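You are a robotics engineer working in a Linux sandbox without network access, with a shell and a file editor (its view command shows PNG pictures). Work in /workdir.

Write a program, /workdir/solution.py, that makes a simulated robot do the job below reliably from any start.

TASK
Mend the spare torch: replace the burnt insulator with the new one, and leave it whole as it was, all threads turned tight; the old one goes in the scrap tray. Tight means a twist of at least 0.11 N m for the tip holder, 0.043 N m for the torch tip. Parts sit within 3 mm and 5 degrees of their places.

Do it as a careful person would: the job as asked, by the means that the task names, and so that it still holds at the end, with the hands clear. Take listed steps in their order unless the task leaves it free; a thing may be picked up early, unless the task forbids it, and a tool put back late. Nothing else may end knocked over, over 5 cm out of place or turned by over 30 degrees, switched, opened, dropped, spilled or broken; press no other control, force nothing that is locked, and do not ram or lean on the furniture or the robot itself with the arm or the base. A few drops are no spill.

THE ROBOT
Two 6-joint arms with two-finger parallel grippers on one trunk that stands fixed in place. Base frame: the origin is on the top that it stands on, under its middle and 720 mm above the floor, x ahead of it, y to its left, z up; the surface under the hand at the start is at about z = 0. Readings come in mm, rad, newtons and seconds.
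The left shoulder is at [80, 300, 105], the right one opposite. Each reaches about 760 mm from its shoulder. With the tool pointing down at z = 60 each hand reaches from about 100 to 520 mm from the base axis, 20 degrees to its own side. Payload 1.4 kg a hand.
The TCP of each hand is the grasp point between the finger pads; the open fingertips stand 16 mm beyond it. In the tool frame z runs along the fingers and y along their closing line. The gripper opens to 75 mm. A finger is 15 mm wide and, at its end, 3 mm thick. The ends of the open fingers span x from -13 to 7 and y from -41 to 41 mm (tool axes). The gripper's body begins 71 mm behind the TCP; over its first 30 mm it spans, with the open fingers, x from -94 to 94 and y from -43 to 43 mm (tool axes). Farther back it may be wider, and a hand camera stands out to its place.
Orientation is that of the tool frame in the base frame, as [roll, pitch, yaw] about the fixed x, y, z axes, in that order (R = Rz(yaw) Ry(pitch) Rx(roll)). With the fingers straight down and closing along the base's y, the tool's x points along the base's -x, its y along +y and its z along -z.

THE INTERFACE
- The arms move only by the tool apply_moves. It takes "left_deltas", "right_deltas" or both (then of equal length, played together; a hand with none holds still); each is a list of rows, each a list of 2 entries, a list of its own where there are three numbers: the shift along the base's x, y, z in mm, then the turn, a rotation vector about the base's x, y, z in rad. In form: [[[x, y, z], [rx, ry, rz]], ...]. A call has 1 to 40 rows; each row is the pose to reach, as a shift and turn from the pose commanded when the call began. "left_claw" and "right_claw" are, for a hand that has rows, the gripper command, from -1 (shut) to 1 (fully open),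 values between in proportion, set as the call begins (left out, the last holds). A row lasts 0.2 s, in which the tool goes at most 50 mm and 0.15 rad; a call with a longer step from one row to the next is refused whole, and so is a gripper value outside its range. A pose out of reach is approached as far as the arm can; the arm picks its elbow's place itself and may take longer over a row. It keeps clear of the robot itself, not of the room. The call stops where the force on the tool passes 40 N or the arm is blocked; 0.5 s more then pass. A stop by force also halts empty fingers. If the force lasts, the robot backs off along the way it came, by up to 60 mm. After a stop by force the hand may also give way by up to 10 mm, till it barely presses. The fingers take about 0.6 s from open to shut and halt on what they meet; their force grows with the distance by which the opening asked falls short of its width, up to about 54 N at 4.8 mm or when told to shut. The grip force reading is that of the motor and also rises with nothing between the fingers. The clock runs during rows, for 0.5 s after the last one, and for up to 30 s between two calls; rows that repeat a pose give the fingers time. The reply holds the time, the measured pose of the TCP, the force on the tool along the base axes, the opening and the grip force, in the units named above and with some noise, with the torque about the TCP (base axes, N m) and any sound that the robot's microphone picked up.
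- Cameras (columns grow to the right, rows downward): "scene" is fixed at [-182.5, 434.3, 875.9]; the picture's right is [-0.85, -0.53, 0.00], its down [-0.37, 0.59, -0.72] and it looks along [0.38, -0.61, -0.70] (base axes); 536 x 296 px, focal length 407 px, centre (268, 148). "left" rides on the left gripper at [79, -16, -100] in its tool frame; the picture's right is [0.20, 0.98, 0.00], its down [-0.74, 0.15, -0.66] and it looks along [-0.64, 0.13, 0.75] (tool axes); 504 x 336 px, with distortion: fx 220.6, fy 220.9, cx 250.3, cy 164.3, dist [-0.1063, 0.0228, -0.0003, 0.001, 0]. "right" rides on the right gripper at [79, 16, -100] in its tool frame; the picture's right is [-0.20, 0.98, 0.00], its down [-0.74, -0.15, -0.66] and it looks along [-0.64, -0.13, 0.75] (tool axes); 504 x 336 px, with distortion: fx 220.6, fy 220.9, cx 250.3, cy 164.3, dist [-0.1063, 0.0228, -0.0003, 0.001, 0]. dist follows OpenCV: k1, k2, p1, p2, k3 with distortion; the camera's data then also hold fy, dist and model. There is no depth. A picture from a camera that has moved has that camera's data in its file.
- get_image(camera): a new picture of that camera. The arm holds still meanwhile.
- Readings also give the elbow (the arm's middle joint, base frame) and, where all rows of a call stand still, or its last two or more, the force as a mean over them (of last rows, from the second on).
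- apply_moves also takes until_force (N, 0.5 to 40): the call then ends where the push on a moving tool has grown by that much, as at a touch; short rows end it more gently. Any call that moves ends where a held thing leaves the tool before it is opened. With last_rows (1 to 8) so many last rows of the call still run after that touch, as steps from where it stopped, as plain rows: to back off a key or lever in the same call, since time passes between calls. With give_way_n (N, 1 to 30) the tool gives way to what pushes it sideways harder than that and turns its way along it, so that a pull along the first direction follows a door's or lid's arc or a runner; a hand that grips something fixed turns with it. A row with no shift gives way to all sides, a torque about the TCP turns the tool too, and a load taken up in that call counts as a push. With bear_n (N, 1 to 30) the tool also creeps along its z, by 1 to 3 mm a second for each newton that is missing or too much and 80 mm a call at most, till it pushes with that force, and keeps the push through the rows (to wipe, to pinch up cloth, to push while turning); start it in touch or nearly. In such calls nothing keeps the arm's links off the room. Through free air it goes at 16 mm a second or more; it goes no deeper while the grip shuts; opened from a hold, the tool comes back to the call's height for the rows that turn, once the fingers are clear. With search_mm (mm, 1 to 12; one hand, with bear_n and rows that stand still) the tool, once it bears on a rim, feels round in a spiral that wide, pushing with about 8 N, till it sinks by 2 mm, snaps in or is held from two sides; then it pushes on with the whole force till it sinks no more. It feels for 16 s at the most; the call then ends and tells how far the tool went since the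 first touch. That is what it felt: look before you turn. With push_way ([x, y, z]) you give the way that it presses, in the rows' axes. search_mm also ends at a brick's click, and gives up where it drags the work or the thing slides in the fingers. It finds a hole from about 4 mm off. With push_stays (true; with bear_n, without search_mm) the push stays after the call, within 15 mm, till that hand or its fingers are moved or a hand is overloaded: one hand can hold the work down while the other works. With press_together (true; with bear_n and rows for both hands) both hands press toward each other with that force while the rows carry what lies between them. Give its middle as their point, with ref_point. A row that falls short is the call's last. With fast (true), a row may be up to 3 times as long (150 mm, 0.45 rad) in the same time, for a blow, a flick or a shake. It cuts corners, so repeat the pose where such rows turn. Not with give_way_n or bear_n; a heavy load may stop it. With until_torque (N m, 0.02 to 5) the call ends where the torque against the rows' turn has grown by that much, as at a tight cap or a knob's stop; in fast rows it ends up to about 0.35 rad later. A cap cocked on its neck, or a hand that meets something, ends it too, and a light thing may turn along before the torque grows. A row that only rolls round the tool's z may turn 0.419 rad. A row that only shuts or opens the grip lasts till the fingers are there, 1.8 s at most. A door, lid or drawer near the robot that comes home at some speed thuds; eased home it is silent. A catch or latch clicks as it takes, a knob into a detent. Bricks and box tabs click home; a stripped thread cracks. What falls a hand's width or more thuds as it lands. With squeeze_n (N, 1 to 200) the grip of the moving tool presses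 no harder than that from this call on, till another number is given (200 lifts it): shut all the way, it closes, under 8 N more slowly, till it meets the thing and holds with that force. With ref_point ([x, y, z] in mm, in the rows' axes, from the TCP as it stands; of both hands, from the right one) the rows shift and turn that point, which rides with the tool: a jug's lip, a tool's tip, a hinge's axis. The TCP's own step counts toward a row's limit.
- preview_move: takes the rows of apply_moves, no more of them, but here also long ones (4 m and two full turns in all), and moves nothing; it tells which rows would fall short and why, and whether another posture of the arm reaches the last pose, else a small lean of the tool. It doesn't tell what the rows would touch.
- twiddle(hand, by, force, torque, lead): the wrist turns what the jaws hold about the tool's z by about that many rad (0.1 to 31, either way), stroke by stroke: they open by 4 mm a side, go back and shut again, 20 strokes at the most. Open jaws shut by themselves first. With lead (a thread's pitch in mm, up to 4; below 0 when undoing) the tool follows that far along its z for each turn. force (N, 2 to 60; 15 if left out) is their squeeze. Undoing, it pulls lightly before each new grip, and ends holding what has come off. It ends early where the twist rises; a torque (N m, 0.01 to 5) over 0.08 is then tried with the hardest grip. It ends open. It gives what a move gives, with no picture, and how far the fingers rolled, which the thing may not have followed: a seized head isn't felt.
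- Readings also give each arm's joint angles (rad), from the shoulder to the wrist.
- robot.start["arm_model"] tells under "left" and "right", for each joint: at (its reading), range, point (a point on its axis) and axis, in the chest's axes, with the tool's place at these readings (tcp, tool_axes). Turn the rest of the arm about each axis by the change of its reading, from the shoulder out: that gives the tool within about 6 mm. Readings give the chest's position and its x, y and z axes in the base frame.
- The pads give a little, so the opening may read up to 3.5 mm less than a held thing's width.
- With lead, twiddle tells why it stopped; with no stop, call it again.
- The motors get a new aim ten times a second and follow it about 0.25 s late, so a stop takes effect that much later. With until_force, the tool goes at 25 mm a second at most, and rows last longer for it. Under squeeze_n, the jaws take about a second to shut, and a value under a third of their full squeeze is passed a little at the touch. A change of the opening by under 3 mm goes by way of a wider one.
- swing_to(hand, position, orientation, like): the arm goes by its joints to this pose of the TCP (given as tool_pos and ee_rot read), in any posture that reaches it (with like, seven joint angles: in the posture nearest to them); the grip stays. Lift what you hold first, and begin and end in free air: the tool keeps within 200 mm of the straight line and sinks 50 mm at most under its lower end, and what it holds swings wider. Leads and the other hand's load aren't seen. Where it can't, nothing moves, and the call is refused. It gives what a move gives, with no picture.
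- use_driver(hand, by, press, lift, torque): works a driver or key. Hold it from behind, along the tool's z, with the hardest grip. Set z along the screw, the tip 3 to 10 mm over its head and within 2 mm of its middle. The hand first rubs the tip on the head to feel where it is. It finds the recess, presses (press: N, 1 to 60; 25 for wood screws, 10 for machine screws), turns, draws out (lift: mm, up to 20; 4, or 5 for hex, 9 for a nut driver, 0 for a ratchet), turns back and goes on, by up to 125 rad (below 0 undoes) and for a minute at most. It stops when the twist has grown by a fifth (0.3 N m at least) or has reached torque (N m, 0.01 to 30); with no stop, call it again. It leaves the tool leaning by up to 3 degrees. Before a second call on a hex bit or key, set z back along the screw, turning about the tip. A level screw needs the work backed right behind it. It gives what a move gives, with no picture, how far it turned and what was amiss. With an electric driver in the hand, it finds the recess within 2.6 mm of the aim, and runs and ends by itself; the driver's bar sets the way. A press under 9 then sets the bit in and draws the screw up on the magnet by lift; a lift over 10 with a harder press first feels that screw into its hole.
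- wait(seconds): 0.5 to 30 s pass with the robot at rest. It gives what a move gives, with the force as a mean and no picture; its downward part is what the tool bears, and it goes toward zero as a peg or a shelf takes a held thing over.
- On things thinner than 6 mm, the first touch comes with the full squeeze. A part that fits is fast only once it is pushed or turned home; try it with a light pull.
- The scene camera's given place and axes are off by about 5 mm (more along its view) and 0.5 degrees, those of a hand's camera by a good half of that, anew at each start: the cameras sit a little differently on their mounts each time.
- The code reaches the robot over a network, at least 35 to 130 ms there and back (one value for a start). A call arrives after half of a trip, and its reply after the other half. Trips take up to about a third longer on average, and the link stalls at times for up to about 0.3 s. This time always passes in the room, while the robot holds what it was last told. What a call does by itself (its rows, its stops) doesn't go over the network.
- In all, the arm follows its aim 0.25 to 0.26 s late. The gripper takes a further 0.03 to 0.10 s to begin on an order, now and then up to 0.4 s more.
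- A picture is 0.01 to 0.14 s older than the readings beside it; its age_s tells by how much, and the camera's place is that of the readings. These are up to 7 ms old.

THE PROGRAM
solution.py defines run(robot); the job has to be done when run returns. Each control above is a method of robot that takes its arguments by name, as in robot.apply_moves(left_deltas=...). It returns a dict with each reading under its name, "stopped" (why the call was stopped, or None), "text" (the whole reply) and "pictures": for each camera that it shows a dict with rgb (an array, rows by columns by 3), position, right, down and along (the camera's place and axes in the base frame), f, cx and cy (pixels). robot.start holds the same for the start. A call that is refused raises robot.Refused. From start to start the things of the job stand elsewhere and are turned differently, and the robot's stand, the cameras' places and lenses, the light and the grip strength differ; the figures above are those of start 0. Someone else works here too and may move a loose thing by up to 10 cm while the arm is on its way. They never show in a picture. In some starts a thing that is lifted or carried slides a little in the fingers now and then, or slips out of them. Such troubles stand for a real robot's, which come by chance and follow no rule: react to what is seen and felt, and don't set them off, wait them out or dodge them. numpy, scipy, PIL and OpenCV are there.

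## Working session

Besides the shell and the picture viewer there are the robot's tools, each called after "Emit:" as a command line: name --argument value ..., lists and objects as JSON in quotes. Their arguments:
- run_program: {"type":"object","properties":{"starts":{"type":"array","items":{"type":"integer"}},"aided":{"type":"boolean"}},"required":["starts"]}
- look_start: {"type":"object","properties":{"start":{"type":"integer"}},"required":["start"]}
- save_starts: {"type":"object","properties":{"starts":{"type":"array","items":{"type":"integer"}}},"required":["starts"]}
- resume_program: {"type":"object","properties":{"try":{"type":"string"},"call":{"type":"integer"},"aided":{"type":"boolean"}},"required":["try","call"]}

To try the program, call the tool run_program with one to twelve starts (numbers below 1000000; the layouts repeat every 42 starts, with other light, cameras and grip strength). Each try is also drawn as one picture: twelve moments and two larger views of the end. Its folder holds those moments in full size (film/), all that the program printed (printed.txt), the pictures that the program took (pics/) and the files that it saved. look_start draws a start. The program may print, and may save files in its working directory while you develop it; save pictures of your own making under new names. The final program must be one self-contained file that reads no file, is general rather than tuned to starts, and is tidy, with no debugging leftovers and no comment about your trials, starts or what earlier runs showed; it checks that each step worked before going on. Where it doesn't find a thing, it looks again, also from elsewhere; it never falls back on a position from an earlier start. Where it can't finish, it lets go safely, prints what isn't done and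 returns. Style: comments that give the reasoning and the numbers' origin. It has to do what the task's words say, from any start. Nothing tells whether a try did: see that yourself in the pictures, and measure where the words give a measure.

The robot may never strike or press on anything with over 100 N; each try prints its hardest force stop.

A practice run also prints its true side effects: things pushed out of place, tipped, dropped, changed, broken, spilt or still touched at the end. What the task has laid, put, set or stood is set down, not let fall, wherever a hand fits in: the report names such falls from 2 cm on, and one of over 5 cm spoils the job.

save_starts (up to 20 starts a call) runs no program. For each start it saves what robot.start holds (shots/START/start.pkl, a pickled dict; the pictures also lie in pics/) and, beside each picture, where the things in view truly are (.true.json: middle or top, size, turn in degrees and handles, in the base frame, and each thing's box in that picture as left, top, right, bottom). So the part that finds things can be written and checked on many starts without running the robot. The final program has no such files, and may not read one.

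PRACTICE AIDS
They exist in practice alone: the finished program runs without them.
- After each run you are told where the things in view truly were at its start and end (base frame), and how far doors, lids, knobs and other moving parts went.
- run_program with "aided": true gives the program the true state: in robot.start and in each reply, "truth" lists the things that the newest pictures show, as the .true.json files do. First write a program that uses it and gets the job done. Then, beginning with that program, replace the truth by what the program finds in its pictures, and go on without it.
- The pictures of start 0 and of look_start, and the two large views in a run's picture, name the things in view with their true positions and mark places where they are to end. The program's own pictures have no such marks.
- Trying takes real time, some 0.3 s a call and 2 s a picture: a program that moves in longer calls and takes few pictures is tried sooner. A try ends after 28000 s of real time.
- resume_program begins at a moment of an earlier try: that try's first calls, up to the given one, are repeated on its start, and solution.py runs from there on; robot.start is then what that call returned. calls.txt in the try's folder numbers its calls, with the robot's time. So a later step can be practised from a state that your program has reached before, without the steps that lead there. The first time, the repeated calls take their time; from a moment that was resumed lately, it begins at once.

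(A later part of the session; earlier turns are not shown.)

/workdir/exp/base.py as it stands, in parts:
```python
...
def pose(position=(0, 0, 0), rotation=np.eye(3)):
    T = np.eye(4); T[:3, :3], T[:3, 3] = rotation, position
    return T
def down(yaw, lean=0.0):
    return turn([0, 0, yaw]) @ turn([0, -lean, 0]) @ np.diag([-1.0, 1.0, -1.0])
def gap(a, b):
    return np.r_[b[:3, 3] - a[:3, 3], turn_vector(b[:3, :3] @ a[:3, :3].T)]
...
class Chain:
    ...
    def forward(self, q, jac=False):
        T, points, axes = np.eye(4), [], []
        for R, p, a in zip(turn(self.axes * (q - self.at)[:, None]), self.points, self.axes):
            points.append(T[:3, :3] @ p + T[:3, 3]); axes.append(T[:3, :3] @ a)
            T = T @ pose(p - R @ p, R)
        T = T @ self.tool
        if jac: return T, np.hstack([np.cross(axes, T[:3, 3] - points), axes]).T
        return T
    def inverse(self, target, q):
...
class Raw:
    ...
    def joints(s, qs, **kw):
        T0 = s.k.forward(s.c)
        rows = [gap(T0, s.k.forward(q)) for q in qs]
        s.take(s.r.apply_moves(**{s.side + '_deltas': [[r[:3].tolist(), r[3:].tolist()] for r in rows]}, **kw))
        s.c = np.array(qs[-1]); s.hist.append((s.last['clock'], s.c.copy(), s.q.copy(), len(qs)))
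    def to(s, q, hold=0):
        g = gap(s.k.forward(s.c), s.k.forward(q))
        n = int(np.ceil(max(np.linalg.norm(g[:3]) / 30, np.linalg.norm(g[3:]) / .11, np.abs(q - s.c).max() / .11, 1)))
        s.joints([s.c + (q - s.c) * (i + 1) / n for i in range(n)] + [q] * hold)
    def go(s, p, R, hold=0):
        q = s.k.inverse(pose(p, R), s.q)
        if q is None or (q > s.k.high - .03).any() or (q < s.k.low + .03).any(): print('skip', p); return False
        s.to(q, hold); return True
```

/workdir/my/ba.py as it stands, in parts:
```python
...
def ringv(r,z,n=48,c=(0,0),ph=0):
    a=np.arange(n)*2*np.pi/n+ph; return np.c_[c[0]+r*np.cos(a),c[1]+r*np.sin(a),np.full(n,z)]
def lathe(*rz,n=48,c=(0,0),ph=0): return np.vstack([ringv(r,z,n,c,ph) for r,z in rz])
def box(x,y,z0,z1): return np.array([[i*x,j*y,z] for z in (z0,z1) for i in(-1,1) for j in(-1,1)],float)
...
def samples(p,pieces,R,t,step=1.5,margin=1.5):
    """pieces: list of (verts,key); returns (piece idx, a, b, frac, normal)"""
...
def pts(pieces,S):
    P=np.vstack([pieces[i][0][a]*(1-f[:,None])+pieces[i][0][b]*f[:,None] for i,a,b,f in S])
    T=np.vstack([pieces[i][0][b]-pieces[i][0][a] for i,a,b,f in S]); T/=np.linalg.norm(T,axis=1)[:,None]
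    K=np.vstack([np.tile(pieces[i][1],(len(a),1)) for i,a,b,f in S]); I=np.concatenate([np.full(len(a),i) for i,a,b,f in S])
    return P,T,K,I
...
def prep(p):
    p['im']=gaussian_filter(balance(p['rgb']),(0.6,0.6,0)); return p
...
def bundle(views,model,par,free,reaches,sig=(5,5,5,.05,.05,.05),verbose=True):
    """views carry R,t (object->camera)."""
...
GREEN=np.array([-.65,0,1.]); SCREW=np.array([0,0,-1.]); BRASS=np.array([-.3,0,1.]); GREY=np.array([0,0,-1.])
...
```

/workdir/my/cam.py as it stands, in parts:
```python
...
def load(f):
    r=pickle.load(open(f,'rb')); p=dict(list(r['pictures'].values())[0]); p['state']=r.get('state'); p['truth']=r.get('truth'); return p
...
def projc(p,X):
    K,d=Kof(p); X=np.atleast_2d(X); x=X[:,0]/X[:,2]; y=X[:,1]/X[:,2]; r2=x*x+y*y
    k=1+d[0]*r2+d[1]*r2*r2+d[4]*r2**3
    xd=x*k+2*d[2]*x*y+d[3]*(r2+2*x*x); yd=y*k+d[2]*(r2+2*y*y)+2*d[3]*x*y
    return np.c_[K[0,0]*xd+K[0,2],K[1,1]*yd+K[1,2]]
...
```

```bash
cd /workdir; cat runs/012_start*/printed.txt | head; python - <<'E'
import pickle,numpy as np
np.set_printoptions(linewidth=200,precision=1,suppress=True)
for s in (0,5):
    h=pickle.load(open(f'runs/012_start{s}/hist.pkl','rb'))
    print(s)
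    for i in range(2,len(h)):
        t,c,q,n=h[i]
        print(f'{t:5.1f} n{n:2d} dc {1e3*(c-h[i-1][1])[0]:6.1f}',' dq',np.array2string(1e3*(q-h[i-1][2]),formatter={'float':lambda x:f'{x:6.1f}'}),' s',np.array2string(1e3*(c-q),formatter={'float':lambda x:f'{x:6.1f}'}))
for s in (0,2,3,5,6,9,12,20):
    h=pickle.load(open(f'runs/012_start{s}/hist.pkl','rb'))
    S=[1e3*(c-q) for t,c,q,n in h]
    print(s,'half',np.abs(S[2]-S[7])/2,np.abs(S[5]-S[9])/2,np.abs(S[6]-S[10])/2,'mid',(S[5]+S[9])/2)
E
```

```text
0
  3.5 n 1 dc   60.0  dq [  49.8  -56.8  -25.7    6.9   43.8   36.3]  s [   1.3   -8.3  -23.1   23.0   21.5   20.0]
  4.3 n 1 dc    0.0  dq [  -0.3   -2.3   -5.5   10.7   10.7   10.6]  s [   1.6   -5.9  -17.6   12.3   10.8    9.4]
  5.1 n 1 dc    0.0  dq [   1.6    0.5   -0.3    0.0    2.3    1.6]  s [  -0.0   -6.4  -17.3   12.3    8.5    7.8]
  6.6 n 5 dc    0.0  dq [  -0.0    0.2   -0.9    0.8    0.0   -0.0]  s [  -0.0   -6.6  -16.4   11.6    8.5    7.8]
 10.4 n16 dc    0.0  dq [   0.6   -0.8   -0.7   -0.5    0.2    0.6]  s [  -0.6   -5.8  -15.7   12.1    8.3    7.2]
 11.4 n 2 dc -120.0  dq [-104.5  102.9   90.1  -76.7  -82.6  -75.8]  s [ -16.1   11.3   14.2  -31.2  -29.1  -37.0]
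 12.1 n 1 dc    0.0  dq [  -4.3    1.8    0.6  -17.9  -19.8  -20.2]  s [ -11.8    9.5   13.6  -13.3   -9.3  -16.8]
 13.7 n 5 dc    0.0  dq [  -0.0    1.4   -0.6    1.1    0.1   -0.0]  s [ -11.8    8.1   14.2  -14.4   -9.4  -16.8]
 17.5 n16 dc    0.0  dq [  -0.5   -0.7    1.8   -1.0   -0.0   -0.5]  s [ -11.3    8.8   12.4  -13.4   -9.4  -16.2]
 18.9 n 4 dc  120.0  dq [ 110.6 -105.9  -89.6   86.0  100.2  104.7]  s [  -1.9   -5.3  -18.0   20.6   10.5   -0.9]
 19.6 n 1 dc    3.0  dq [   0.4   -1.1    0.4    5.9    2.1    2.5]  s [   0.7   -7.2  -21.4   17.7   11.4   -0.4]
 20.4 n 1 dc    3.0  dq [  -1.0   -0.2   -5.6    5.7   -0.2   -1.0]  s [   4.7  -10.0  -18.8   15.0   14.5    3.7]
 21.1 n 1 dc    3.0  dq [   3.1   -1.3   -2.2    2.8    5.9   -0.8]  s [   4.6  -11.7  -19.6   15.2   11.6    7.5]
 21.9 n 1 dc    0.0  dq [   2.3   -1.7   -0.4    0.2    2.2    0.3]  s [   2.2  -10.0  -19.3   14.9    9.5    7.2]
 22.8 n 1 dc   -9.0  dq [  -3.0    0.6   -0.9    0.3   -0.8    1.0]  s [  -3.8   -1.6   -9.4    5.7    1.3   -2.8]
 23.6 n 1 dc  -10.0  dq [  -7.4    1.7   -0.5    0.5   -2.5   -2.3]  s [  -6.4    6.7    1.0   -4.8   -6.2  -10.4]
 24.3 n 1 dc  -10.0  dq [  -8.1    5.3    1.5   -2.4   -5.6   -8.0]  s [  -8.3   11.4    9.6  -12.4  -10.5  -12.5]
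 25.1 n 1 dc  -10.0  dq [ -10.1   18.3    1.0   -6.1   -9.3   -9.9]  s [  -8.2    3.1   18.5  -16.2  -11.2  -12.6]
 26.0 n 1 dc  -10.0  dq [ -10.5    4.0   10.4  -12.0   -8.4   -8.4]  s [  -7.7    9.1   18.1  -14.3  -12.8  -14.2]
 26.7 n 1 dc  -10.0  dq [  -8.2   16.2    7.0   -5.7   -9.4  -13.0]  s [  -9.5    2.9   21.2  -18.5  -13.5  -11.2]
 27.5 n 1 dc  -10.0  dq [ -11.9    4.2   14.4  -11.8  -10.8   -4.9]  s [  -7.6    8.7   16.8  -16.7  -12.7  -16.4]
 28.3 n 1 dc  -10.0  dq [  -6.7   13.7   10.6  -10.5   -8.5  -10.6]  s [ -10.9    5.0   16.2  -16.2  -14.2  -15.8]
 29.6 n 4 dc    0.0  dq [  -0.3   -0.1    0.8   -2.7   -2.1   -1.3]  s [ -10.6    5.1   15.4  -13.5  -12.1  -14.5]
 31.4 n 6 dc   10.0  dq [   4.1   -0.1   -0.3    0.4    2.0    0.1]  s [  -4.8   -4.8    5.7   -3.9   -4.1   -4.7]
 36.1 n21 dc    0.0  dq [   0.4   -0.0    0.0    0.0    0.1    0.4]  s [  -5.2   -4.7    5.7   -4.0   -4.2   -5.1]
5
  3.7 n 1 dc   60.0  dq [  41.4  -59.5  -25.4   11.2   42.0   32.0]  s [  13.3  -12.5  -22.5   22.8   24.1   23.7]
  4.5 n 1 dc    0.0  dq [   1.1   -2.1   -4.8   10.7   10.5   10.0]  s [  12.2  -10.4  -17.7   12.1   13.6   13.7]
  5.3 n 1 dc    0.0  dq [   0.0    0.5   -0.7    0.3    0.0    0.0]  s [  12.2  -10.8  -17.0   11.8   13.6   13.7]
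  6.9 n 5 dc    0.0  dq [   0.0   -0.8    0.2   -0.4    0.1    0.0]  s [  12.1  -10.0  -17.1   12.2   13.6   13.6]
 10.7 n16 dc    0.0  dq [   0.7   -0.1   -0.3   -0.6   -0.2   -1.3]  s [  11.4   -9.9  -16.8   12.8   13.7   14.9]
 11.7 n 2 dc -120.0  dq [-102.0  104.4   90.3  -81.6  -73.9  -84.3]  s [  -6.6    5.7   12.8  -25.6  -32.3  -20.8]
 12.5 n 1 dc    0.0  dq [  -4.0   -0.3    1.9  -16.3  -16.7  -16.0]  s [  -2.6    6.1   11.0   -9.3  -15.6   -4.8]
 14.2 n 5 dc    0.0  dq [  -0.1   -0.4    0.7   -0.3   -0.0   -0.1]  s [  -2.5    6.4   10.2   -9.0  -15.6   -4.7]
 18.0 n16 dc    0.0  dq [  -0.1    0.6    0.9    0.4    1.2    1.9]  s [  -2.4    5.8    9.4   -9.4  -16.9   -6.6]
 19.4 n 4 dc  120.0  dq [ 113.9 -109.3  -96.0   92.4   91.0  104.0]  s [   3.7   -4.8  -14.6   18.2   12.1    9.4]
 20.2 n 1 dc    3.0  dq [  -0.9   -0.3   -0.6    8.9   -0.2    1.1]  s [   7.6   -7.5  -17.0   12.3   15.3   11.2]
 21.0 n 1 dc    3.0  dq [  -0.3    0.2   -0.9    1.0    3.6    3.6]  s [  10.9  -10.7  -19.2   14.3   14.7   10.6]
 21.8 n 1 dc    3.0  dq [   4.6   -0.2   -4.7    3.3    2.9    4.5]  s [   9.3  -13.5  -17.4   14.0   14.8    9.1]
 22.6 n 1 dc    0.0  dq [  -0.2    0.0   -0.4    2.4   -0.2   -0.2]  s [   9.5  -13.5  -17.0   11.6   15.0    9.2]
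 23.5 n 1 dc   -9.0  dq [   0.0    0.4   -0.3   -0.1    0.0    0.0]  s [   0.5   -4.9   -7.7    2.7    6.0    0.2]
 24.3 n 1 dc  -10.0  dq [  -5.2    0.0    1.6   -1.8   -2.4   -2.2]  s [  -4.3    5.1    0.7   -5.5   -1.7   -7.6]
 25.1 n 1 dc  -10.0  dq [  -2.4    4.0   -0.4   -2.0   -1.4   -7.3]  s [ -11.9   11.0   11.1  -13.5  -10.3  -10.3]
 25.9 n 1 dc  -10.0  dq [  -8.5   11.7    5.1  -10.1   -1.2   -5.4]  s [ -13.4    9.3   16.0  -13.4  -19.1  -14.9]
 26.8 n 1 dc  -10.0  dq [ -17.2    6.5   15.1  -13.7  -13.0  -17.0]  s [  -6.1   12.8   10.9   -9.7  -16.0   -7.9]
 27.6 n 1 dc  -10.0  dq [  -7.8   13.8    4.6   -4.7   -9.7   -1.8]  s [  -8.3    9.0   16.3  -15.0  -16.4  -16.2]
 28.4 n 1 dc  -10.0  dq [ -11.2    6.9   14.9  -12.2  -10.2  -15.0]  s [  -7.1   12.1   11.4  -12.8  -16.1  -11.1]
 29.2 n 1 dc  -10.0  dq [  -7.4   14.0    6.5  -11.6   -6.8   -5.4]  s [  -9.7    8.1   14.9  -11.1  -19.4  -15.8]
 30.6 n 4 dc    0.0  dq [  -5.7    0.9    3.0   -1.9  -10.7  -12.6]  s [  -4.0    7.3   11.9   -9.2   -8.6   -3.2]
 32.4 n 6 dc   10.0  dq [   4.2   -0.6    0.9   -0.3    2.2    0.2]  s [   1.8   -2.1    1.0    1.1   -0.9    6.6]
 37.2 n21 dc    0.0  dq [   0.4   -0.0    0.0    0.0    0.1    0.4]  s [   1.3   -2.1    1.0    1.1   -0.9    6.2]
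0 half [ 8.7  9.8 18.7 27.1 25.3 28.5] [ 5.9  7.3 15.3 13.   9.  12.3] [ 5.3  7.3 14.1 12.7  8.8 11.7] mid [-5.9  0.7 -1.1 -1.4 -0.4 -4.5]
2 half [ 7.7 11.2 18.8 24.  24.  22.5] [ 5.7  5.1 15.7 10.4  9.   9.5] [ 5.2  3.9 15.7 11.3  8.9  9. ] mid [ 2.3  0.6 -6.3  2.7  1.1  1.8]
3 half [12.4 10.8 12.7 22.8 25.2 24.7] [ 9.4 10.9 12.4 13.7 12.2 13.3] [ 9.1 10.8 11.2 13.3 12.1 12.9] mid [-0.1 -2.2  2.8 -4.1 -1.2 -2.4]
5 half [10.   9.1 17.7 24.2 28.2 22.2] [ 7.3  8.2 13.7 10.6 14.6  9.2] [ 6.9  7.9 13.1 11.1 15.3 10.8] mid [ 4.8 -1.8 -3.4  1.6 -1.   4.4]
6 half [12.  14.1 13.7 18.3 21.7 24.2] [ 7.7 11.2 11.2 10.7 10.5 14. ] [ 7.6 10.9 10.1 10.6 10.5 13.9] mid [ 1.2  0.9 -4.5  2.4  0.6  2.6]
9 half [ 7.9  6.  22.6 26.  27.5 22.7] [ 2.8  3.5 20.1 15.7 12.5  5.7] [ 2.2  3.9 18.8 15.2 12.5  5.6] mid [-2.  -2.  -3.5  1.1 -0.4 -0.8]
12 half [10.5  8.  19.8 22.7 26.1 22.3] [ 8.8  5.3 17.8  9.7 12.8  8.6] [ 8.4  5.  16.9 10.  12.8  8.3] mid [ 2.6 -3.9  2.  -0.9  0.2  1.5]
20 half [11.7 12.1 16.8 21.8 27.5 27. ] [ 8.4  9.6 13.8 10.  12.8 13.2] [ 8.   8.7 13.8 10.6 12.8 13.4] mid [-0.6 -1.5 -0.9  1.9 -0.1  1.7]
```

```bash
cd /workdir; cat > exp/e2.py <<'E'
def run(robot):
    a = Raw(robot, 'right')
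    a.go([260, -300, 150], down(0))
    q0 = a.c.copy(); q0[3] -= 0.12; q0[0] = -0.1
    a.to(q0)
    u = np.array([1, -1, -1, 1, 1, 1.])
    d = 0.05; a.to(q0 + u * d, 5)
    a.hist.append('fine steps')
    for i in range(16):
        d += .0015; a.to(q0 + u * d, 1)
    a.hist.append('ramps')
    for i in range(8):
        a.joints([q0 + u * (d + .01 * (k + 1) / 6) for k in range(6)] + [q0 + u * (d + .01)] * 3); d += .01
    a.hist.append('pulses')
    d -= .012; a.to(q0 + u * d, 1)
    for amp in [.012, .015, .018, .021, .024, .027, .030, .033, .036, .039, .042]:
        a.joints([q0 + u * (d + amp), q0 + u * d, q0 + u * d])
    a.hist.append('pulses back')
    for amp in [.012, .015, .018, .021, .024, .027, .030, .033, .036, .039, .042]:
        a.joints([q0 + u * (d - amp), q0 + u * d, q0 + u * d])
    a.hist.append('degauss')
    for k in range(8):
        d += [.003, -.002, .001, .004, -.006, .002, -.001, .002][k]
        amps = np.linspace(.03, .006, 20)
        a.joints([q0 + u * (d + A * (-1) ** i) for i, A in enumerate(amps)] + [q0 + u * d])
    a.hist.append('degauss slow')
    for k in range(8):
        d += [.003, -.002, .001, .004, -.006, .002, -.001, .002][k]
        amps = np.linspace(.026, .006, 18)
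        a.joints([q0 + u * (d + A * (-1) ** i) for i, A in enumerate(amps) for _ in range(2)] + [q0 + u * d])
    pickle.dump(a.hist, open('hist.pkl', 'wb'))
E
cat exp/base.py exp/e2.py > solution.py
cat > my/hs.py <<'E'
import pickle,numpy as np,sys
f=lambda v:' '.join(f'{x:5.1f}' for x in v)
h=pickle.load(open(sys.argv[1],'rb')); prev=None
for e in h:
    if isinstance(e,str): print(e); continue
    t,c,q,n=e
    if prev: print(f'{1e3*(c-prev[1])[0]:5.1f} |',f(1e3*(q-prev[2])),'|',f(1e3*(c-q)))
    prev=e
E
```

```text
(no output)
```

Emit:
run_program --starts '[5]' --aided true

```text
start 5: the program ran to its end; ended at 171 s after 66 calls; force stops 0; side effects: none; picture: runs/013_start5/film.png
truly, at the start (base frame, mm): new insulator middle [125.0, -48.0, 6.0], turned 66.0 degrees; torch nozzle middle [215.0, -55.0, 94.0], turned -90.0 degrees; scrap tray top [195.0, 105.0, 4.0], turned -56.0 degrees; scrap tray middle [195.0, 105.0, 14.0], turned -56.0 degrees; leaflet middle [483.0, 3.0, 133.0], turned -75.0 degrees
truly, at the end (base frame, mm): new insulator middle [125.0, -48.0, 6.0], turned 66.0 degrees; torch nozzle middle [215.0, -55.0, 94.0], turned -90.0 degrees; scrap tray top [195.0, 105.0, 4.0], turned -56.0 degrees; scrap tray middle [195.0, 105.0, 14.0], turned -56.0 degrees; leaflet middle [483.0, 3.0, 133.0], turned -75.0 degrees
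```

```bash
cd /workdir; python my/hs.py runs/013_start5/hist.pkl
```

```text
-100.4 | -91.4  -4.6  12.6 -92.1   4.1  -0.4 |  -3.1 -16.6  14.3 -24.7   8.5  -0.3
 50.0 |  35.6 -55.0 -15.9  10.2  47.7  35.2 |  11.2 -11.6 -19.7  15.1  10.8  14.5
fine steps
  1.5 |   1.5   0.2  -2.6   4.4   0.1   1.5 |  11.3 -13.4 -18.7  12.2  12.2  14.5
  1.5 |   3.4   0.1  -3.8   1.8   0.6   3.4 |   9.3 -15.0 -16.4  11.9  13.1  12.6
  1.5 |   4.6  -2.5   1.3   0.6   4.4   8.5 |   6.3 -14.0 -19.3  12.7  10.2   5.6
  1.5 |  -0.1   1.0  -1.2   1.3   0.1   0.9 |   7.9 -16.5 -19.5  13.0  11.6   6.2
  1.5 |   0.2  -1.0  -4.0   6.0  -0.0   0.2 |   9.1 -17.0 -17.0   8.5  13.1   7.5
  1.5 |   1.0  -1.6  -1.1  -0.2   0.3   0.9 |   9.7 -16.9 -17.4  10.2  14.3   8.1
  1.5 |   6.5  -3.7  -4.6   1.5   3.6   1.4 |   4.7 -14.7 -14.3  10.2  12.2   8.2
  1.5 |   3.0   0.2  -0.9   1.0   2.5   3.0 |   3.1 -16.4 -14.8  10.7  11.3   6.6
  1.5 |   1.2  -1.4  -1.6   3.1   0.2   1.1 |   3.5 -16.5 -14.7   9.1  12.6   7.0
  1.5 |  -1.1  -1.2  -0.7  -0.1  -1.4   2.8 |   6.1 -16.9 -15.4  10.7  15.5   5.7
  1.5 |   1.6  -4.7  -0.5   0.4   2.6   1.5 |   6.1 -13.7 -16.4  11.7  14.4   5.7
  1.5 |   3.3  -0.8  -0.5   1.5   4.0   0.4 |   4.2 -14.4 -17.4  11.7  11.9   6.9
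  1.5 |   0.3  -1.5  -0.8   2.3   0.1   0.3 |   5.4 -14.4 -18.2  10.9  13.3   8.0
  1.5 |   1.8   0.8  -5.5   4.7  -0.0  -0.2 |   5.1 -16.7 -14.2   7.7  14.9   9.7
  1.5 |   2.0  -6.0   1.3  -0.8   1.6   6.9 |   4.6 -12.2 -16.9  10.1  14.8   4.3
  1.5 |   4.0   1.5  -1.9   1.7   2.9   0.0 |   2.1 -15.1 -16.5   9.9  13.3   5.8
ramps
 10.0 |   8.8 -13.6  -5.3   8.0   9.4   8.6 |   3.3 -11.5 -21.2  11.9  13.9   7.3
 10.0 |   4.6 -12.9  -9.4  10.0   4.3   6.3 |   8.7  -8.6 -21.8  11.9  19.7  11.0
 10.0 |  14.9  -3.7 -12.6   8.6  13.4  17.5 |   3.7 -14.9 -19.2  13.4  16.2   3.4
 10.0 |  10.5 -16.0  -3.7   8.4  11.3   9.2 |   3.2  -9.0 -25.6  15.0  14.9   4.3
 10.0 |  10.6  -4.1 -19.1  13.7  14.8  11.2 |   2.6 -14.9 -16.5  11.2  10.1   3.1
 10.0 |   8.1 -12.6  -7.9   9.3   7.9   9.6 |   4.5 -12.2 -18.6  12.0  12.2   3.5
 10.0 |   9.5 -12.4 -16.5  14.5   7.4   8.8 |   5.0  -9.8 -12.1   7.5  14.8   4.7
 10.0 |  10.8  -8.4  -6.6   6.1  10.4   7.3 |   4.2 -11.4 -15.6  11.4  14.4   7.4
pulses
-12.0 |  -3.5  -0.0   0.4  -0.8  -2.4  -1.5 |  -4.3   0.7  -3.9   0.2   4.7  -3.2
  0.0 |  -1.4  -0.7   0.5   0.1  -0.1  -0.4 |  -2.9   1.4  -4.5   0.0   4.8  -2.8
  0.0 |   2.1  -1.6   0.9  -1.1   0.6   1.0 |  -5.1   3.0  -5.3   1.2   4.2  -3.8
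  0.0 |  -0.0   1.2  -1.0   2.5   2.4   3.0 |  -5.0   1.8  -4.4  -1.3   1.8  -6.8
  0.0 |  -0.5   0.5  -2.1   1.5  -0.1  -0.5 |  -4.5   1.2  -2.3  -2.8   1.9  -6.4
  0.0 |  -1.7  -8.8   1.6  -1.3   0.2  -3.9 |  -2.8  10.0  -3.9  -1.5   1.7  -2.4
  0.0 |   3.8  -0.8  -0.0  -0.0   3.8   5.6 |  -6.6  10.9  -3.9  -1.5  -2.1  -8.0
  0.0 |  -3.0   0.1  -0.5   1.7  -0.2  -6.7 |  -3.7  10.8  -3.4  -3.2  -1.9  -1.4
  0.0 |   2.4  -3.4  -0.8   2.9   1.5   4.2 |  -6.1  14.2  -2.6  -6.1  -3.4  -5.6
  0.0 |   0.7  -1.3   0.9  -1.0   3.4   0.7 |  -6.7  15.5  -3.5  -5.1  -6.8  -6.2
  0.0 |   4.6   2.6  -5.5   3.0  -1.0   3.5 | -11.4  12.9   2.0  -8.1  -5.8  -9.7
  0.0 |   0.6   1.5  -4.4   3.4   2.4   1.6 | -12.0  11.4   6.4 -11.5  -8.2 -11.3
pulses back
  0.0 |  -6.6   2.7   1.4  -2.4   0.7  -3.3 |  -5.4   8.6   5.0  -9.1  -9.0  -8.0
  0.0 |  -1.9   2.8   0.8  -2.4  -1.6  -4.7 |  -3.6   5.9   4.1  -6.8  -7.4  -3.3
  0.0 |  -0.5   3.9  -0.5  -0.4  -0.6  -0.4 |  -3.1   2.0   4.7  -6.3  -6.8  -3.0
  0.0 |  -3.3  -1.1   9.0  -4.7  -1.9  -5.0 |   0.2   3.1  -4.4  -1.6  -4.9   2.0
  0.0 |  -0.1  -0.4   3.2  -1.8  -0.2  -0.1 |   0.3   3.5  -7.6   0.1  -4.7   2.1
  0.0 |  -2.8   3.7  -0.4  -0.4  -7.0  -1.8 |   3.2  -0.2  -7.1   0.6   2.2   3.9
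  0.0 |   1.3   6.5   1.6  -1.9   0.2   0.6 |   1.8  -6.7  -8.7   2.5   2.0   3.3
  0.0 |  -1.7  -0.1   2.0  -3.5  -3.7   0.2 |   3.5  -6.6 -10.8   5.9   5.7   3.1
  0.0 |   0.2  -0.0  -0.2  -0.3  -3.9   0.1 |   3.3  -6.6 -10.5   6.2   9.6   3.0
  0.0 |  -3.2  -1.0  -0.1   0.7  -0.8  -3.2 |   6.5  -5.6 -10.5   5.6  10.4   6.1
  0.0 |   4.5   4.4  -1.1   0.6  -2.2   1.6 |   2.0  -9.9  -9.3   4.9  12.6   4.6
degauss
  3.0 |   6.2 -14.1  -7.0   5.5  11.3  10.3 |  -1.2   1.2  -5.3   2.4   4.3  -2.8
 -2.0 |   2.4   0.5   0.4  -0.3   4.5  -1.4 |  -5.6   2.7  -3.7   0.7  -2.3  -3.4
  1.0 |  -3.1  -5.2   1.2   0.2   0.8   0.7 |  -1.5   6.9  -5.9   1.5  -2.1  -3.0
  4.0 |   2.4  -2.6  -1.7   1.7   1.1   2.2 |   0.1   5.6  -8.2   3.8   0.8  -1.3
 -6.0 |  -2.6   4.5   0.7  -0.8  -0.2  -5.2 |  -3.3   7.1  -2.9  -1.4  -4.9  -2.1
  2.0 |   0.6   1.6  -1.9   1.8  -2.6  -1.3 |  -1.9   3.5  -3.1  -1.2  -0.3   1.3
 -1.0 |  -1.4  -0.0  -0.4   0.7   0.4   1.6 |  -1.5   4.5  -1.6  -2.9  -1.7  -1.3
  2.0 |   4.1  -2.3   0.3   0.8   0.4   7.8 |  -3.6   4.8  -4.0  -1.7  -0.1  -7.0
degauss slow
  3.0 |   3.8   1.1  -5.4   2.7   3.7  -2.2 |  -4.3   0.7  -1.5  -1.3  -0.8  -1.9
 -2.0 |  -2.9   6.3   0.9  -1.6  -1.6  -2.6 |  -3.4  -3.6  -0.4  -1.7  -1.2  -1.3
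  1.0 |   0.8  -8.0   1.9   1.2  -0.8   1.6 |  -3.3   3.4  -3.3  -1.9   0.6  -1.8
  4.0 |   6.3  -4.9  -4.4   1.7   6.7   4.9 |  -5.6   4.3  -2.9   0.4  -2.1  -2.7
 -6.0 |  -7.3   9.9   5.6  -5.2  -8.4  -5.7 |  -4.3   0.4  -2.4  -0.4   0.3  -3.0
  2.0 |   1.8   0.4  -1.1   3.5   3.1   1.9 |  -4.1  -2.0  -3.3  -1.8  -0.8  -2.9
 -1.0 |  -2.8  -1.9   2.8  -3.5  -2.4  -2.9 |  -2.3   0.9  -5.0   0.7   0.6  -1.0
  2.0 |   1.1  -2.8   1.3  -2.4   2.1  -2.0 |  -1.3   1.7  -8.3   5.1   0.5   3.0
```

```bash
cd /workdir; cat > my/cal1.py <<'E'
import sys; sys.path.insert(0,'/workdir/my'); sys.path.insert(0,'/workdir/exp')
from ba import *
from base import Chain,pose,gap,turn,turn_vector
import json
np.set_printoptions(linewidth=200,precision=2,suppress=True)
NOZ=np.array([-1.,0,1.]); HOLE=np.array([.5,0,.5]); DARK=np.array([-.5,0,1.])
Rm=np.array([[-.2028,.9792,0],[-.7385,-.1529,-.6567],[-.643,-.1332,.7541]]); u,_,v=np.linalg.svd(Rm); Rm=u@v
def fing(a,p):
    o=p['open']/2; pcs=[]
    for sg in(-1,1):
        pcs.append((np.array([[x,sg*(o+y+.25),z] for z,xs,th in[(16,(-4.85,6),2.73),(-20,(-37.4,7.48),8.12)] for x in xs for y in(0,th)],float),DARK.copy()))
    for sg in(-1,1):
        pcs.append((np.array([[x,sg*(o+y),z] for z,xs,th in[(-7,(-40,12),12),(-55,(-90,12),45)] for x in xs for y in(-3,th)],float),None))
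    return pcs
def coarse(p,pc,shifts):
    S=samples(p,pc,p['R'],p['t']); P,T,K,I=pts(pc,S); best=None
    uv=projc(p,P@p['R'].T+p['t']); d=projc(p,(P+T*.01)@p['R'].T+p['t'])-uv; n=np.c_[d[:,1],-d[:,0]]; n/=np.linalg.norm(n,axis=1)[:,None]
    for sh in shifts:
        t=p['t']+sh; uv=projc(p,P@p['R'].T+t)
        f=lambda a:(p['im'][np.clip(a[:,1].round().astype(int),0,335),np.clip(a[:,0].round().astype(int),0,503)]*K).sum(1)
        sc=np.clip(f(uv+n*2)-f(uv-n*2),-20,20).mean()
        if best is None or sc>best[0]: best=(sc,t)
    p['t']=best[1]; return best[0]
def model(a,p):
    pc=[(box(40.16,60.17,2.44,6.19),GREEN)]
    pc+=[(ringv(6.15,8.93,c=(i*28,j*48)),SCREW.copy()) for i in(-1,1) for j in(-1,1)]
    pc+=[(box(25,32,6,26),None),(lathe((16.5,20),(16.5,36),(14.5,49)),None)]
    pc+=[(lathe((14.45,53),(14.45,117.2),(10.27,138)),NOZ),(lathe((14,45),(14.5,53)),None),(ringv(7.8,138),HOLE)]
    o=p['open']/2
    for sg in(-1,1):
      for lev in ([(17,(-6,7),4),(-10,(-30,9),8)],[(-8,(-30,9),8),(-50,(-88,12),47)]):
        V=np.array([[x,sg*(o+y),z] for z,xs,th in lev for x in xs for y in(-1,th)],float)
        pc.append((((V@Rm.T+p['tm'])-p['t'])@p['R'],None))
    return pc
out={}
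for s in (0,2,3,5,6,9,12,20):
    start,log=pickle.load(open(f'runs/012_start{s}/log.pkl','rb')); k=Chain(start,'right')
    c=[t for t in start['truth'] if 'nozzle' in t['name']][0]['centre']; c=np.array([c[0],c[1],0.])
    views=[]
    for n,a,r in log:
        if n=='apply_moves': st=r
        elif n=='get_image':
            p=prep(dict(r['pictures']['right'])); p['open']=st['right_opening']; p['T']=pose(st['right_tool_pos'],Rot.from_euler('xyz',st['right_ee_rot']).as_matrix())
            p['q']=k.inverse(p['T'],np.array(st['right_joint angles'])[k.real]); views.append(p)
    ts=[]
    for p in views:
        p['R']=Rm; p['t']=-Rm@np.array([78.9,16.5,-100])
        sc=coarse(p,fing(0,p),[np.array([x,y,z]) for x in range(-6,7) for y in range(-6,7) for z in(-4,0,4)])
        if sc>15:
            bundle([p],fing,{},[],[(3,0),(2,0),(2,0),(1.5,0),(1.5,0)],sig=(5,5,5,1e-5,1e-5,1e-5)); ts.append(p['t'])
    tm=np.median(ts,0); print('start',s,'mount',-Rm.T@tm,np.std(ts,0),len(ts))
    rows=[]
    for p in views:
        p['tm']=tm; Tc=p['T']@np.linalg.inv(pose(tm,Rm))
        if rows: Tc=k.forward(p['q']+dq)@np.linalg.inv(pose(tm,Rm))
        p['R']=Tc[:3,:3].T; p['t']=p['R']@(c-Tc[:3,3])
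        g=18 if not rows else 8
        try:
            sc=coarse(p,model(0,p)[:5]+model(0,p)[5:],[np.array([x,y,0.]) for x in range(-g,g+1,2) for y in range(-g,g+1,2)])
            bundle([p],model,{},[],[(7,0),(5,0),(4,0),(3,0),(2,0),(2,0),(1.5,0),(1.5,0)])
        except Exception as e: print('fail',e); continue
        off,w,I=p['res']
        T=pose(c)@np.linalg.inv(pose(p['t'],p['R']))@pose(tm,Rm)
        e=gap(p['T'],T); q=k.inverse(T,p['q'])
        rms=np.sqrt((off**2*w).sum()/w.sum()); ok=rms<.5 and w.mean()>.6 and len(w)>150
        if ok: dq=q-p['q']; rows.append((p['q'],dq,p['T'],T))
        print(f'n{len(w):4d} {w.mean():.2f} {rms:.2f}',p['T'][:3,3].round(),e[:3],np.degrees(e[3:]),'dq',1e3*(q-p['q']),'' if ok else 'BAD')
    out[s]=(k,rows,tm)
pickle.dump(out,open('my/cal1.pkl','wb'))
E
time python my/cal1.py > my/cal1.txt; head -64 my/cal1.txt; grep start my/cal1.txt
```

```text
start 0 mount [ 79.34  13.23 -99.86] [0.01 0.05 0.09] 12
n 569 0.15 0.59 [ 217. -302.  182.] [-10.09   3.03  11.45] [ 0.26 -1.43 -3.9 ] dq [  7.13 -43.41 -24.15  42.84   8.85  74.79] BAD
n 378 0.74 0.42 [ 185. -215.  185.] [-8.15 13.96  1.3 ] [ 2.31 -3.33 -4.59] dq [100.84 -55.19  25.92 -40.74  42.04 175.92] 
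n 378 0.77 0.27 [ 113. -164.  186.] [-16.91  16.    -1.52] [ 2.99 -1.08 -4.46] dq [130.6  -15.36  16.06 -54.12  45.61 203.42] 
n 412 0.79 0.48 [ 187. -182.  172.] [-11.65  17.07  -0.66] [ 1.61 -3.94 -4.64] dq [125.12 -42.71  29.12 -46.97  62.83 198.81] 
n 491 0.72 0.17 [ 209. -162.  158.] [-8.54 13.12 -1.25] [ 2.54 -2.93 -4.34] dq [ 61.79 -49.43  40.42 -56.5   20.05 136.15] 
n 473 0.60 0.16 [ 216. -158.  158.] [-9.83 12.24 -3.05] [ 2.67 -2.96 -4.84] dq [ 59.92 -42.58  42.57 -66.58  16.82 143.72] 
n 485 0.62 0.21 [ 220. -152.  161.] [-11.86  11.22  -2.3 ] [ 2.99 -2.63 -4.72] dq [ 72.87 -39.74  40.35 -67.35  14.92 154.81] 
n 460 0.65 0.15 [ 213. -159.  159.] [-11.39  12.7   -3.28] [ 2.57 -2.97 -4.41] dq [ 67.2  -43.09  43.28 -65.76  15.53 143.82] 
n 511 0.64 0.21 [ 215. -154.  160.] [-8.76 13.44 -0.69] [ 2.55 -2.72 -4.24] dq [ 60.38 -46.37  37.89 -55.13  18.89 133.1 ] 
n 469 0.87 0.21 [ 214. -156.  158.] [-4.61 12.7  -1.38] [ 2.19 -3.18 -4.29] dq [ 47.44 -51.3   42.8  -57.27   9.32 122.02] 
n 427 0.90 0.19 [ 220. -152.  160.] [-1.56 11.26  0.42] [ 2.15 -3.19 -4.29] dq [ 43.19 -52.74  39.91 -53.01   4.7  118.01] 
n 466 0.87 0.21 [ 213. -160.  159.] [-3.65 11.67 -2.16] [ 1.98 -3.23 -4.68] dq [ 41.88 -51.2   44.83 -57.91   9.22 123.42] 
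n 620 0.18 0.28 [ 214. -156.  201.] [-9.81 12.39  5.25] [ 3.45 -1.77 -4.01] dq [ 83.22 -45.8   20.62 -37.65  50.33 146.18] BAD
n 517 0.64 0.21 [ 215. -156.  157.] [-8.71 13.37 -0.77] [ 2.65 -2.74 -4.32] dq [ 60.8  -48.06  39.4  -55.64  19.69 134.76] 
n 557 0.78 0.18 [ 215. -155.  126.] [-7.75 12.97 -2.49] [ 2.41 -3.09 -4.46] dq [ 52.57 -47.8   43.88 -61.47  13.78 129.88] 
n 563 0.73 0.39 [ 215. -154.   90.] [-5.97 11.48 -2.  ] [ 2.79 -2.13 -4.37] dq [ 32.27 -41.79  38.18 -55.86  -3.96 108.71] 
n 551 0.80 0.21 [ 214. -156.  116.] [-7.5  12.67 -2.63] [ 2.31 -3.11 -4.46] dq [ 50.92 -47.14  43.56 -61.01  13.28 128.37] 
n 510 0.65 0.20 [ 216. -155.  159.] [-8.03 12.8  -1.14] [ 2.4  -2.84 -4.5 ] dq [ 57.54 -46.46  39.57 -55.87  21.1  134.54] 
n 190 0.40 0.27 [ 259. -322.   61.] [-3.07  2.04 -0.91] [ 1.61 -4.64 -4.72] dq [-12.25 -82.16  59.08 -60.2  -18.95  70.65] BAD
n 190 0.43 0.36 [ 194. -315.   62.] [-3.31  6.25  0.77] [ 0.09 -4.4  -5.41] dq [ 39.29 -82.47  34.86 -26.71  17.33 132.95] BAD
start 2 mount [  79.49   16.14 -105.22] [0.78 0.43 3.13] 20
n 647 0.28 0.24 [ 215. -301.  182.] [-0.4   1.06  1.32] [-0.22  0.41 -1.22] dq [ 8.14  6.35 -9.1   9.92  8.69 28.31] BAD
n 245 0.98 0.19 [ 184. -215.  187.] [-0.79 -1.18 -0.87] [-0.3   0.33 -1.2 ] dq [-3.81  0.7   3.29  3.52  4.23 16.65] 
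n 237 0.97 0.21 [ 114. -159.  188.] [-0.5  -2.99 -1.72] [-0.58 -0.24 -1.2 ] dq [ 2.67 -6.02 10.36  3.46 11.94 21.65] 
n 382 0.94 0.29 [ 192. -133.  173.] [-1.81 -1.87 -1.04] [-0.5  -0.01 -0.89] dq [ 3.62 -4.42  8.23  2.88  7.89 18.3 ] 
n 435 0.91 0.17 [ 210. -110.  159.] [-1.39 -2.02 -0.77] [-0.55  0.01 -0.95] dq [ 1.14 -2.74  6.46  3.9   7.22 17.24] 
n 427 0.89 0.24 [ 213. -107.  158.] [ 0.03 -1.94 -1.48] [-0.47 -0.04 -1.17] dq [-3.55  0.71  6.59 -0.96  5.05 16.85] 
n 427 0.80 0.20 [ 217. -101.  159.] [-0.16 -2.86 -1.7 ] [-0.4  -0.   -1.17] dq [-3.88 -2.03  9.74 -1.76  3.3  16.49] 
n 428 0.88 0.22 [ 212. -107.  158.] [-1.3  -1.45 -1.15] [-0.52 -0.14 -0.77] dq [ 3.41 -0.91  7.19  0.05  6.74 16.9 ] 
n 447 0.83 0.19 [ 215. -103.  160.] [-1.25 -1.71 -0.84] [-0.53  0.05 -0.81] dq [ 1.23 -1.3   5.42  3.7   6.23 14.95] 
n 445 0.94 0.21 [ 212. -106.  159.] [-0.36 -1.01 -0.41] [-0.51 -0.08 -0.87] dq [ 0.73 -0.46  2.18  3.61  7.21 15.9 ] 
n 426 0.90 0.23 [ 216. -100.  160.] [ 0.35 -1.38 -1.01] [-0.67  0.17 -0.81] dq [-1.31  3.96 -0.36  6.43  6.68 12.78] 
n 450 0.94 0.25 [ 214. -108.  158.] [ 0.68 -2.05 -0.52] [-0.52 -0.18 -1.22] dq [-4.47 -2.16  4.04  2.31  8.62 16.83] 
n 545 0.37 0.22 [ 216. -106.  200.] [-0.39 -2.93 -2.15] [-0.49  0.37 -0.99] dq [-4.31 -1.72  7.45  5.    5.9  11.6 ] BAD
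n 447 0.86 0.18 [ 214. -108.  158.] [-0.45 -2.94 -0.69] [-0.47 -0.01 -1.23] dq [-4.31 -4.43  7.57  3.09  7.   16.55] 
n 490 0.94 0.22 [ 215. -105.  125.] [ 0.24 -2.65 -0.41] [-0.56 -0.09 -1.21] dq [-5.25 -1.25  4.02  3.84  7.46 15.71] 
n 582 0.88 0.22 [ 216. -105.   91.] [ 0.46 -2.39 -0.49] [-0.58 -0.05 -1.2 ] dq [-5.39  1.12  1.96  4.25  7.15 15.39] 
n 507 0.93 0.20 [ 214. -107.  116.] [ 0.54 -2.13 -0.8 ] [-0.46 -0.19 -1.3 ] dq [-5.19 -1.05  5.08  0.17  7.56 17.64] 
n 447 0.85 0.18 [ 215. -106.  159.] [-0.09 -2.35 -0.91] [-0.59 -0.02 -1.24] dq [-3.24 -0.54  4.9   3.44  8.31 17.72] 
n 160 0.47 0.20 [ 259. -321.   61.] [3.51 0.92 6.35] [-1.11  0.01 -0.12] dq [ 16.66  11.18 -31.8   22.97  18.9   19.07] BAD
n 157 0.49 0.29 [ 195. -314.   62.] [-3.72 -0.15 10.19] [-2.4   0.67 -2.19] dq [ 35.51   3.1  -34.99  51.52  39.74  73.76] BAD
start 3 mount [ 77.85  17.03 -99.09] [0.02 0.04 0.05] 18
n 559 0.54 0.20 [ 217. -300.  182.] [-0.76 -0.55  0.21] [-0.36 -0.74  3.06] dq [  7.63 -14.02   7.14  -5.9   -1.73 -46.11] BAD
n 376 0.95 0.20 [ 186. -214.  187.] [-0.75  1.22 -0.4 ] [-0.57 -1.05  2.99] dq [ 31.76  -8.59   6.5   -7.25  14.18 -23.67] 
n 388 0.94 0.20 [ 114. -160.  188.] [-1.38  2.76 -1.54] [-0.61 -1.56  2.82] dq [48.22  5.81  3.56 -8.77 28.39 -6.88] 
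n 410 0.92 0.25 [ 186. -179.  171.] [-0.98  1.97 -0.25] [-0.61 -1.    3.28] dq [ 34.2   -2.43   2.55  -5.22  16.7  -25.4 ] 
n 470 0.86 0.16 [ 208. -158.  157.] [-0.65  1.8  -0.54] [-0.5  -0.87  3.29] dq [ 27.    -1.94   3.4   -6.44  14.51 -31.71] 
n 447 0.86 0.19 [ 216. -158.  158.] [ 1.26  3.5  -0.89] [-0.37 -0.8   2.9 ] dq [ 22.69   3.91   0.95  -9.19  14.79 -28.04] 
n 449 0.80 0.22 [ 220. -151.  160.] [ 0.    5.52 -1.33] [-0.44 -0.79  3.  ] dq [ 28.42   5.93   2.94 -10.79  15.48 -24.1 ] 
n 444 0.87 0.21 [ 213. -157.  158.] [ 0.01  4.3  -0.8 ] [-0.32 -0.78  3.31] dq [ 29.1    2.44   1.87  -8.76  14.18 -28.55] 
n 477 0.78 0.17 [ 215. -153.  161.] [-0.65  2.04 -0.3 ] [-0.53 -0.85  3.29] dq [ 26.61  -0.86   1.74  -5.22  14.23 -32.19] 
n 468 0.92 0.19 [ 214. -155.  158.] [-1.21  1.53 -0.4 ] [-0.06 -0.85  3.35] dq [ 23.2   -5.39   4.03 -10.08   9.59 -35.34] 
n 434 0.88 0.18 [ 219. -151.  160.] [-2.75  1.89 -0.35] [-0.18 -0.82  3.36] dq [ 24.8   -5.35   3.64  -8.83   9.94 -34.01] 
n 465 0.92 0.21 [ 213. -158.  158.] [-0.7   0.56 -0.41] [-0.15 -0.78  3.  ] dq [ 18.51  -4.83   3.61  -8.46  10.31 -33.91] 
n 581 0.31 0.20 [ 213. -155.  202.] [-1.47  0.46  0.87] [-1.23 -1.57  2.93] dq [ 31.21  -6.13   1.08   0.02  22.75 -32.67] BAD
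n 489 0.79 0.18 [ 213. -155.  157.] [-0.07  1.3  -0.16] [-0.5  -1.03  3.1 ] dq [ 23.47  -3.51   3.19  -6.86  15.36 -32.5 ] 
n 525 0.89 0.18 [ 214. -155.  127.] [ 0.04  1.2  -0.5 ] [-0.27 -0.8   3.12] dq [ 20.84  -3.37   4.1   -7.84  12.58 -33.77] 
n 630 0.84 0.18 [ 214. -154.   92.] [ 0.59  1.19 -0.51] [-0.29 -0.76  3.13] dq [ 19.06  -1.01   2.12  -7.44  12.28 -35.81] 
n 551 0.88 0.19 [ 212. -156.  115.] [ 0.86  2.   -0.9 ] [-0.21 -0.82  3.14] dq [ 21.16   0.33   1.96 -10.27  12.78 -33.52] 
n 479 0.81 0.17 [ 214. -156.  159.] [-0.56  2.16 -0.65] [-0.49 -0.92  3.23] dq [ 27.19  -1.74   3.69  -7.85  14.75 -30.61] 
n 166 0.37 0.19 [ 259. -322.   63.] [ 5.12  1.75 -3.79] [ 1.75 -0.45  4.09] dq [-10.11   2.51   7.83 -20.39 -29.07 -81.7 ] BAD
n 205 0.35 0.33 [ 196. -315.   62.] [1.26 2.   3.92] [-1.44 -0.43  2.41] dq [45.34 -5.84 -9.27 11.5  26.09  2.92] BAD
start 5 mount [ 77.25  14.08 -96.21] [1.05 0.43 4.04] 17
start 0 mount [ 79.34  13.23 -99.86] [0.01 0.05 0.09] 12
start 2 mount [  79.49   16.14 -105.22] [0.78 0.43 3.13] 20
start 3 mount [ 77.85  17.03 -99.09] [0.02 0.04 0.05] 18
start 5 mount [ 77.25  14.08 -96.21] [1.05 0.43 4.04] 17
start 6 mount [ 80.5   17.68 -99.12] [0.01 0.03 0.04] 19
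start 9 mount [ 79.5   14.53 -99.87] [0.01 0.02 0.04] 18
start 12 mount [ 74.19  15.79 -94.85] [0.76 0.33 2.7 ] 19
start 20 mount [  79.97   17.01 -102.89] [0.01 0.03 0.04] 18/workdir/my/cal1.py:65: RuntimeWarning: invalid value encountered in scalar divide
  rms=np.sqrt((off**2*w).sum()/w.sum()); ok=rms<.5 and w.mean()>.6 and len(w)>150

real	0m53.722s
user	0m53.131s
sys	0m0.235s
```

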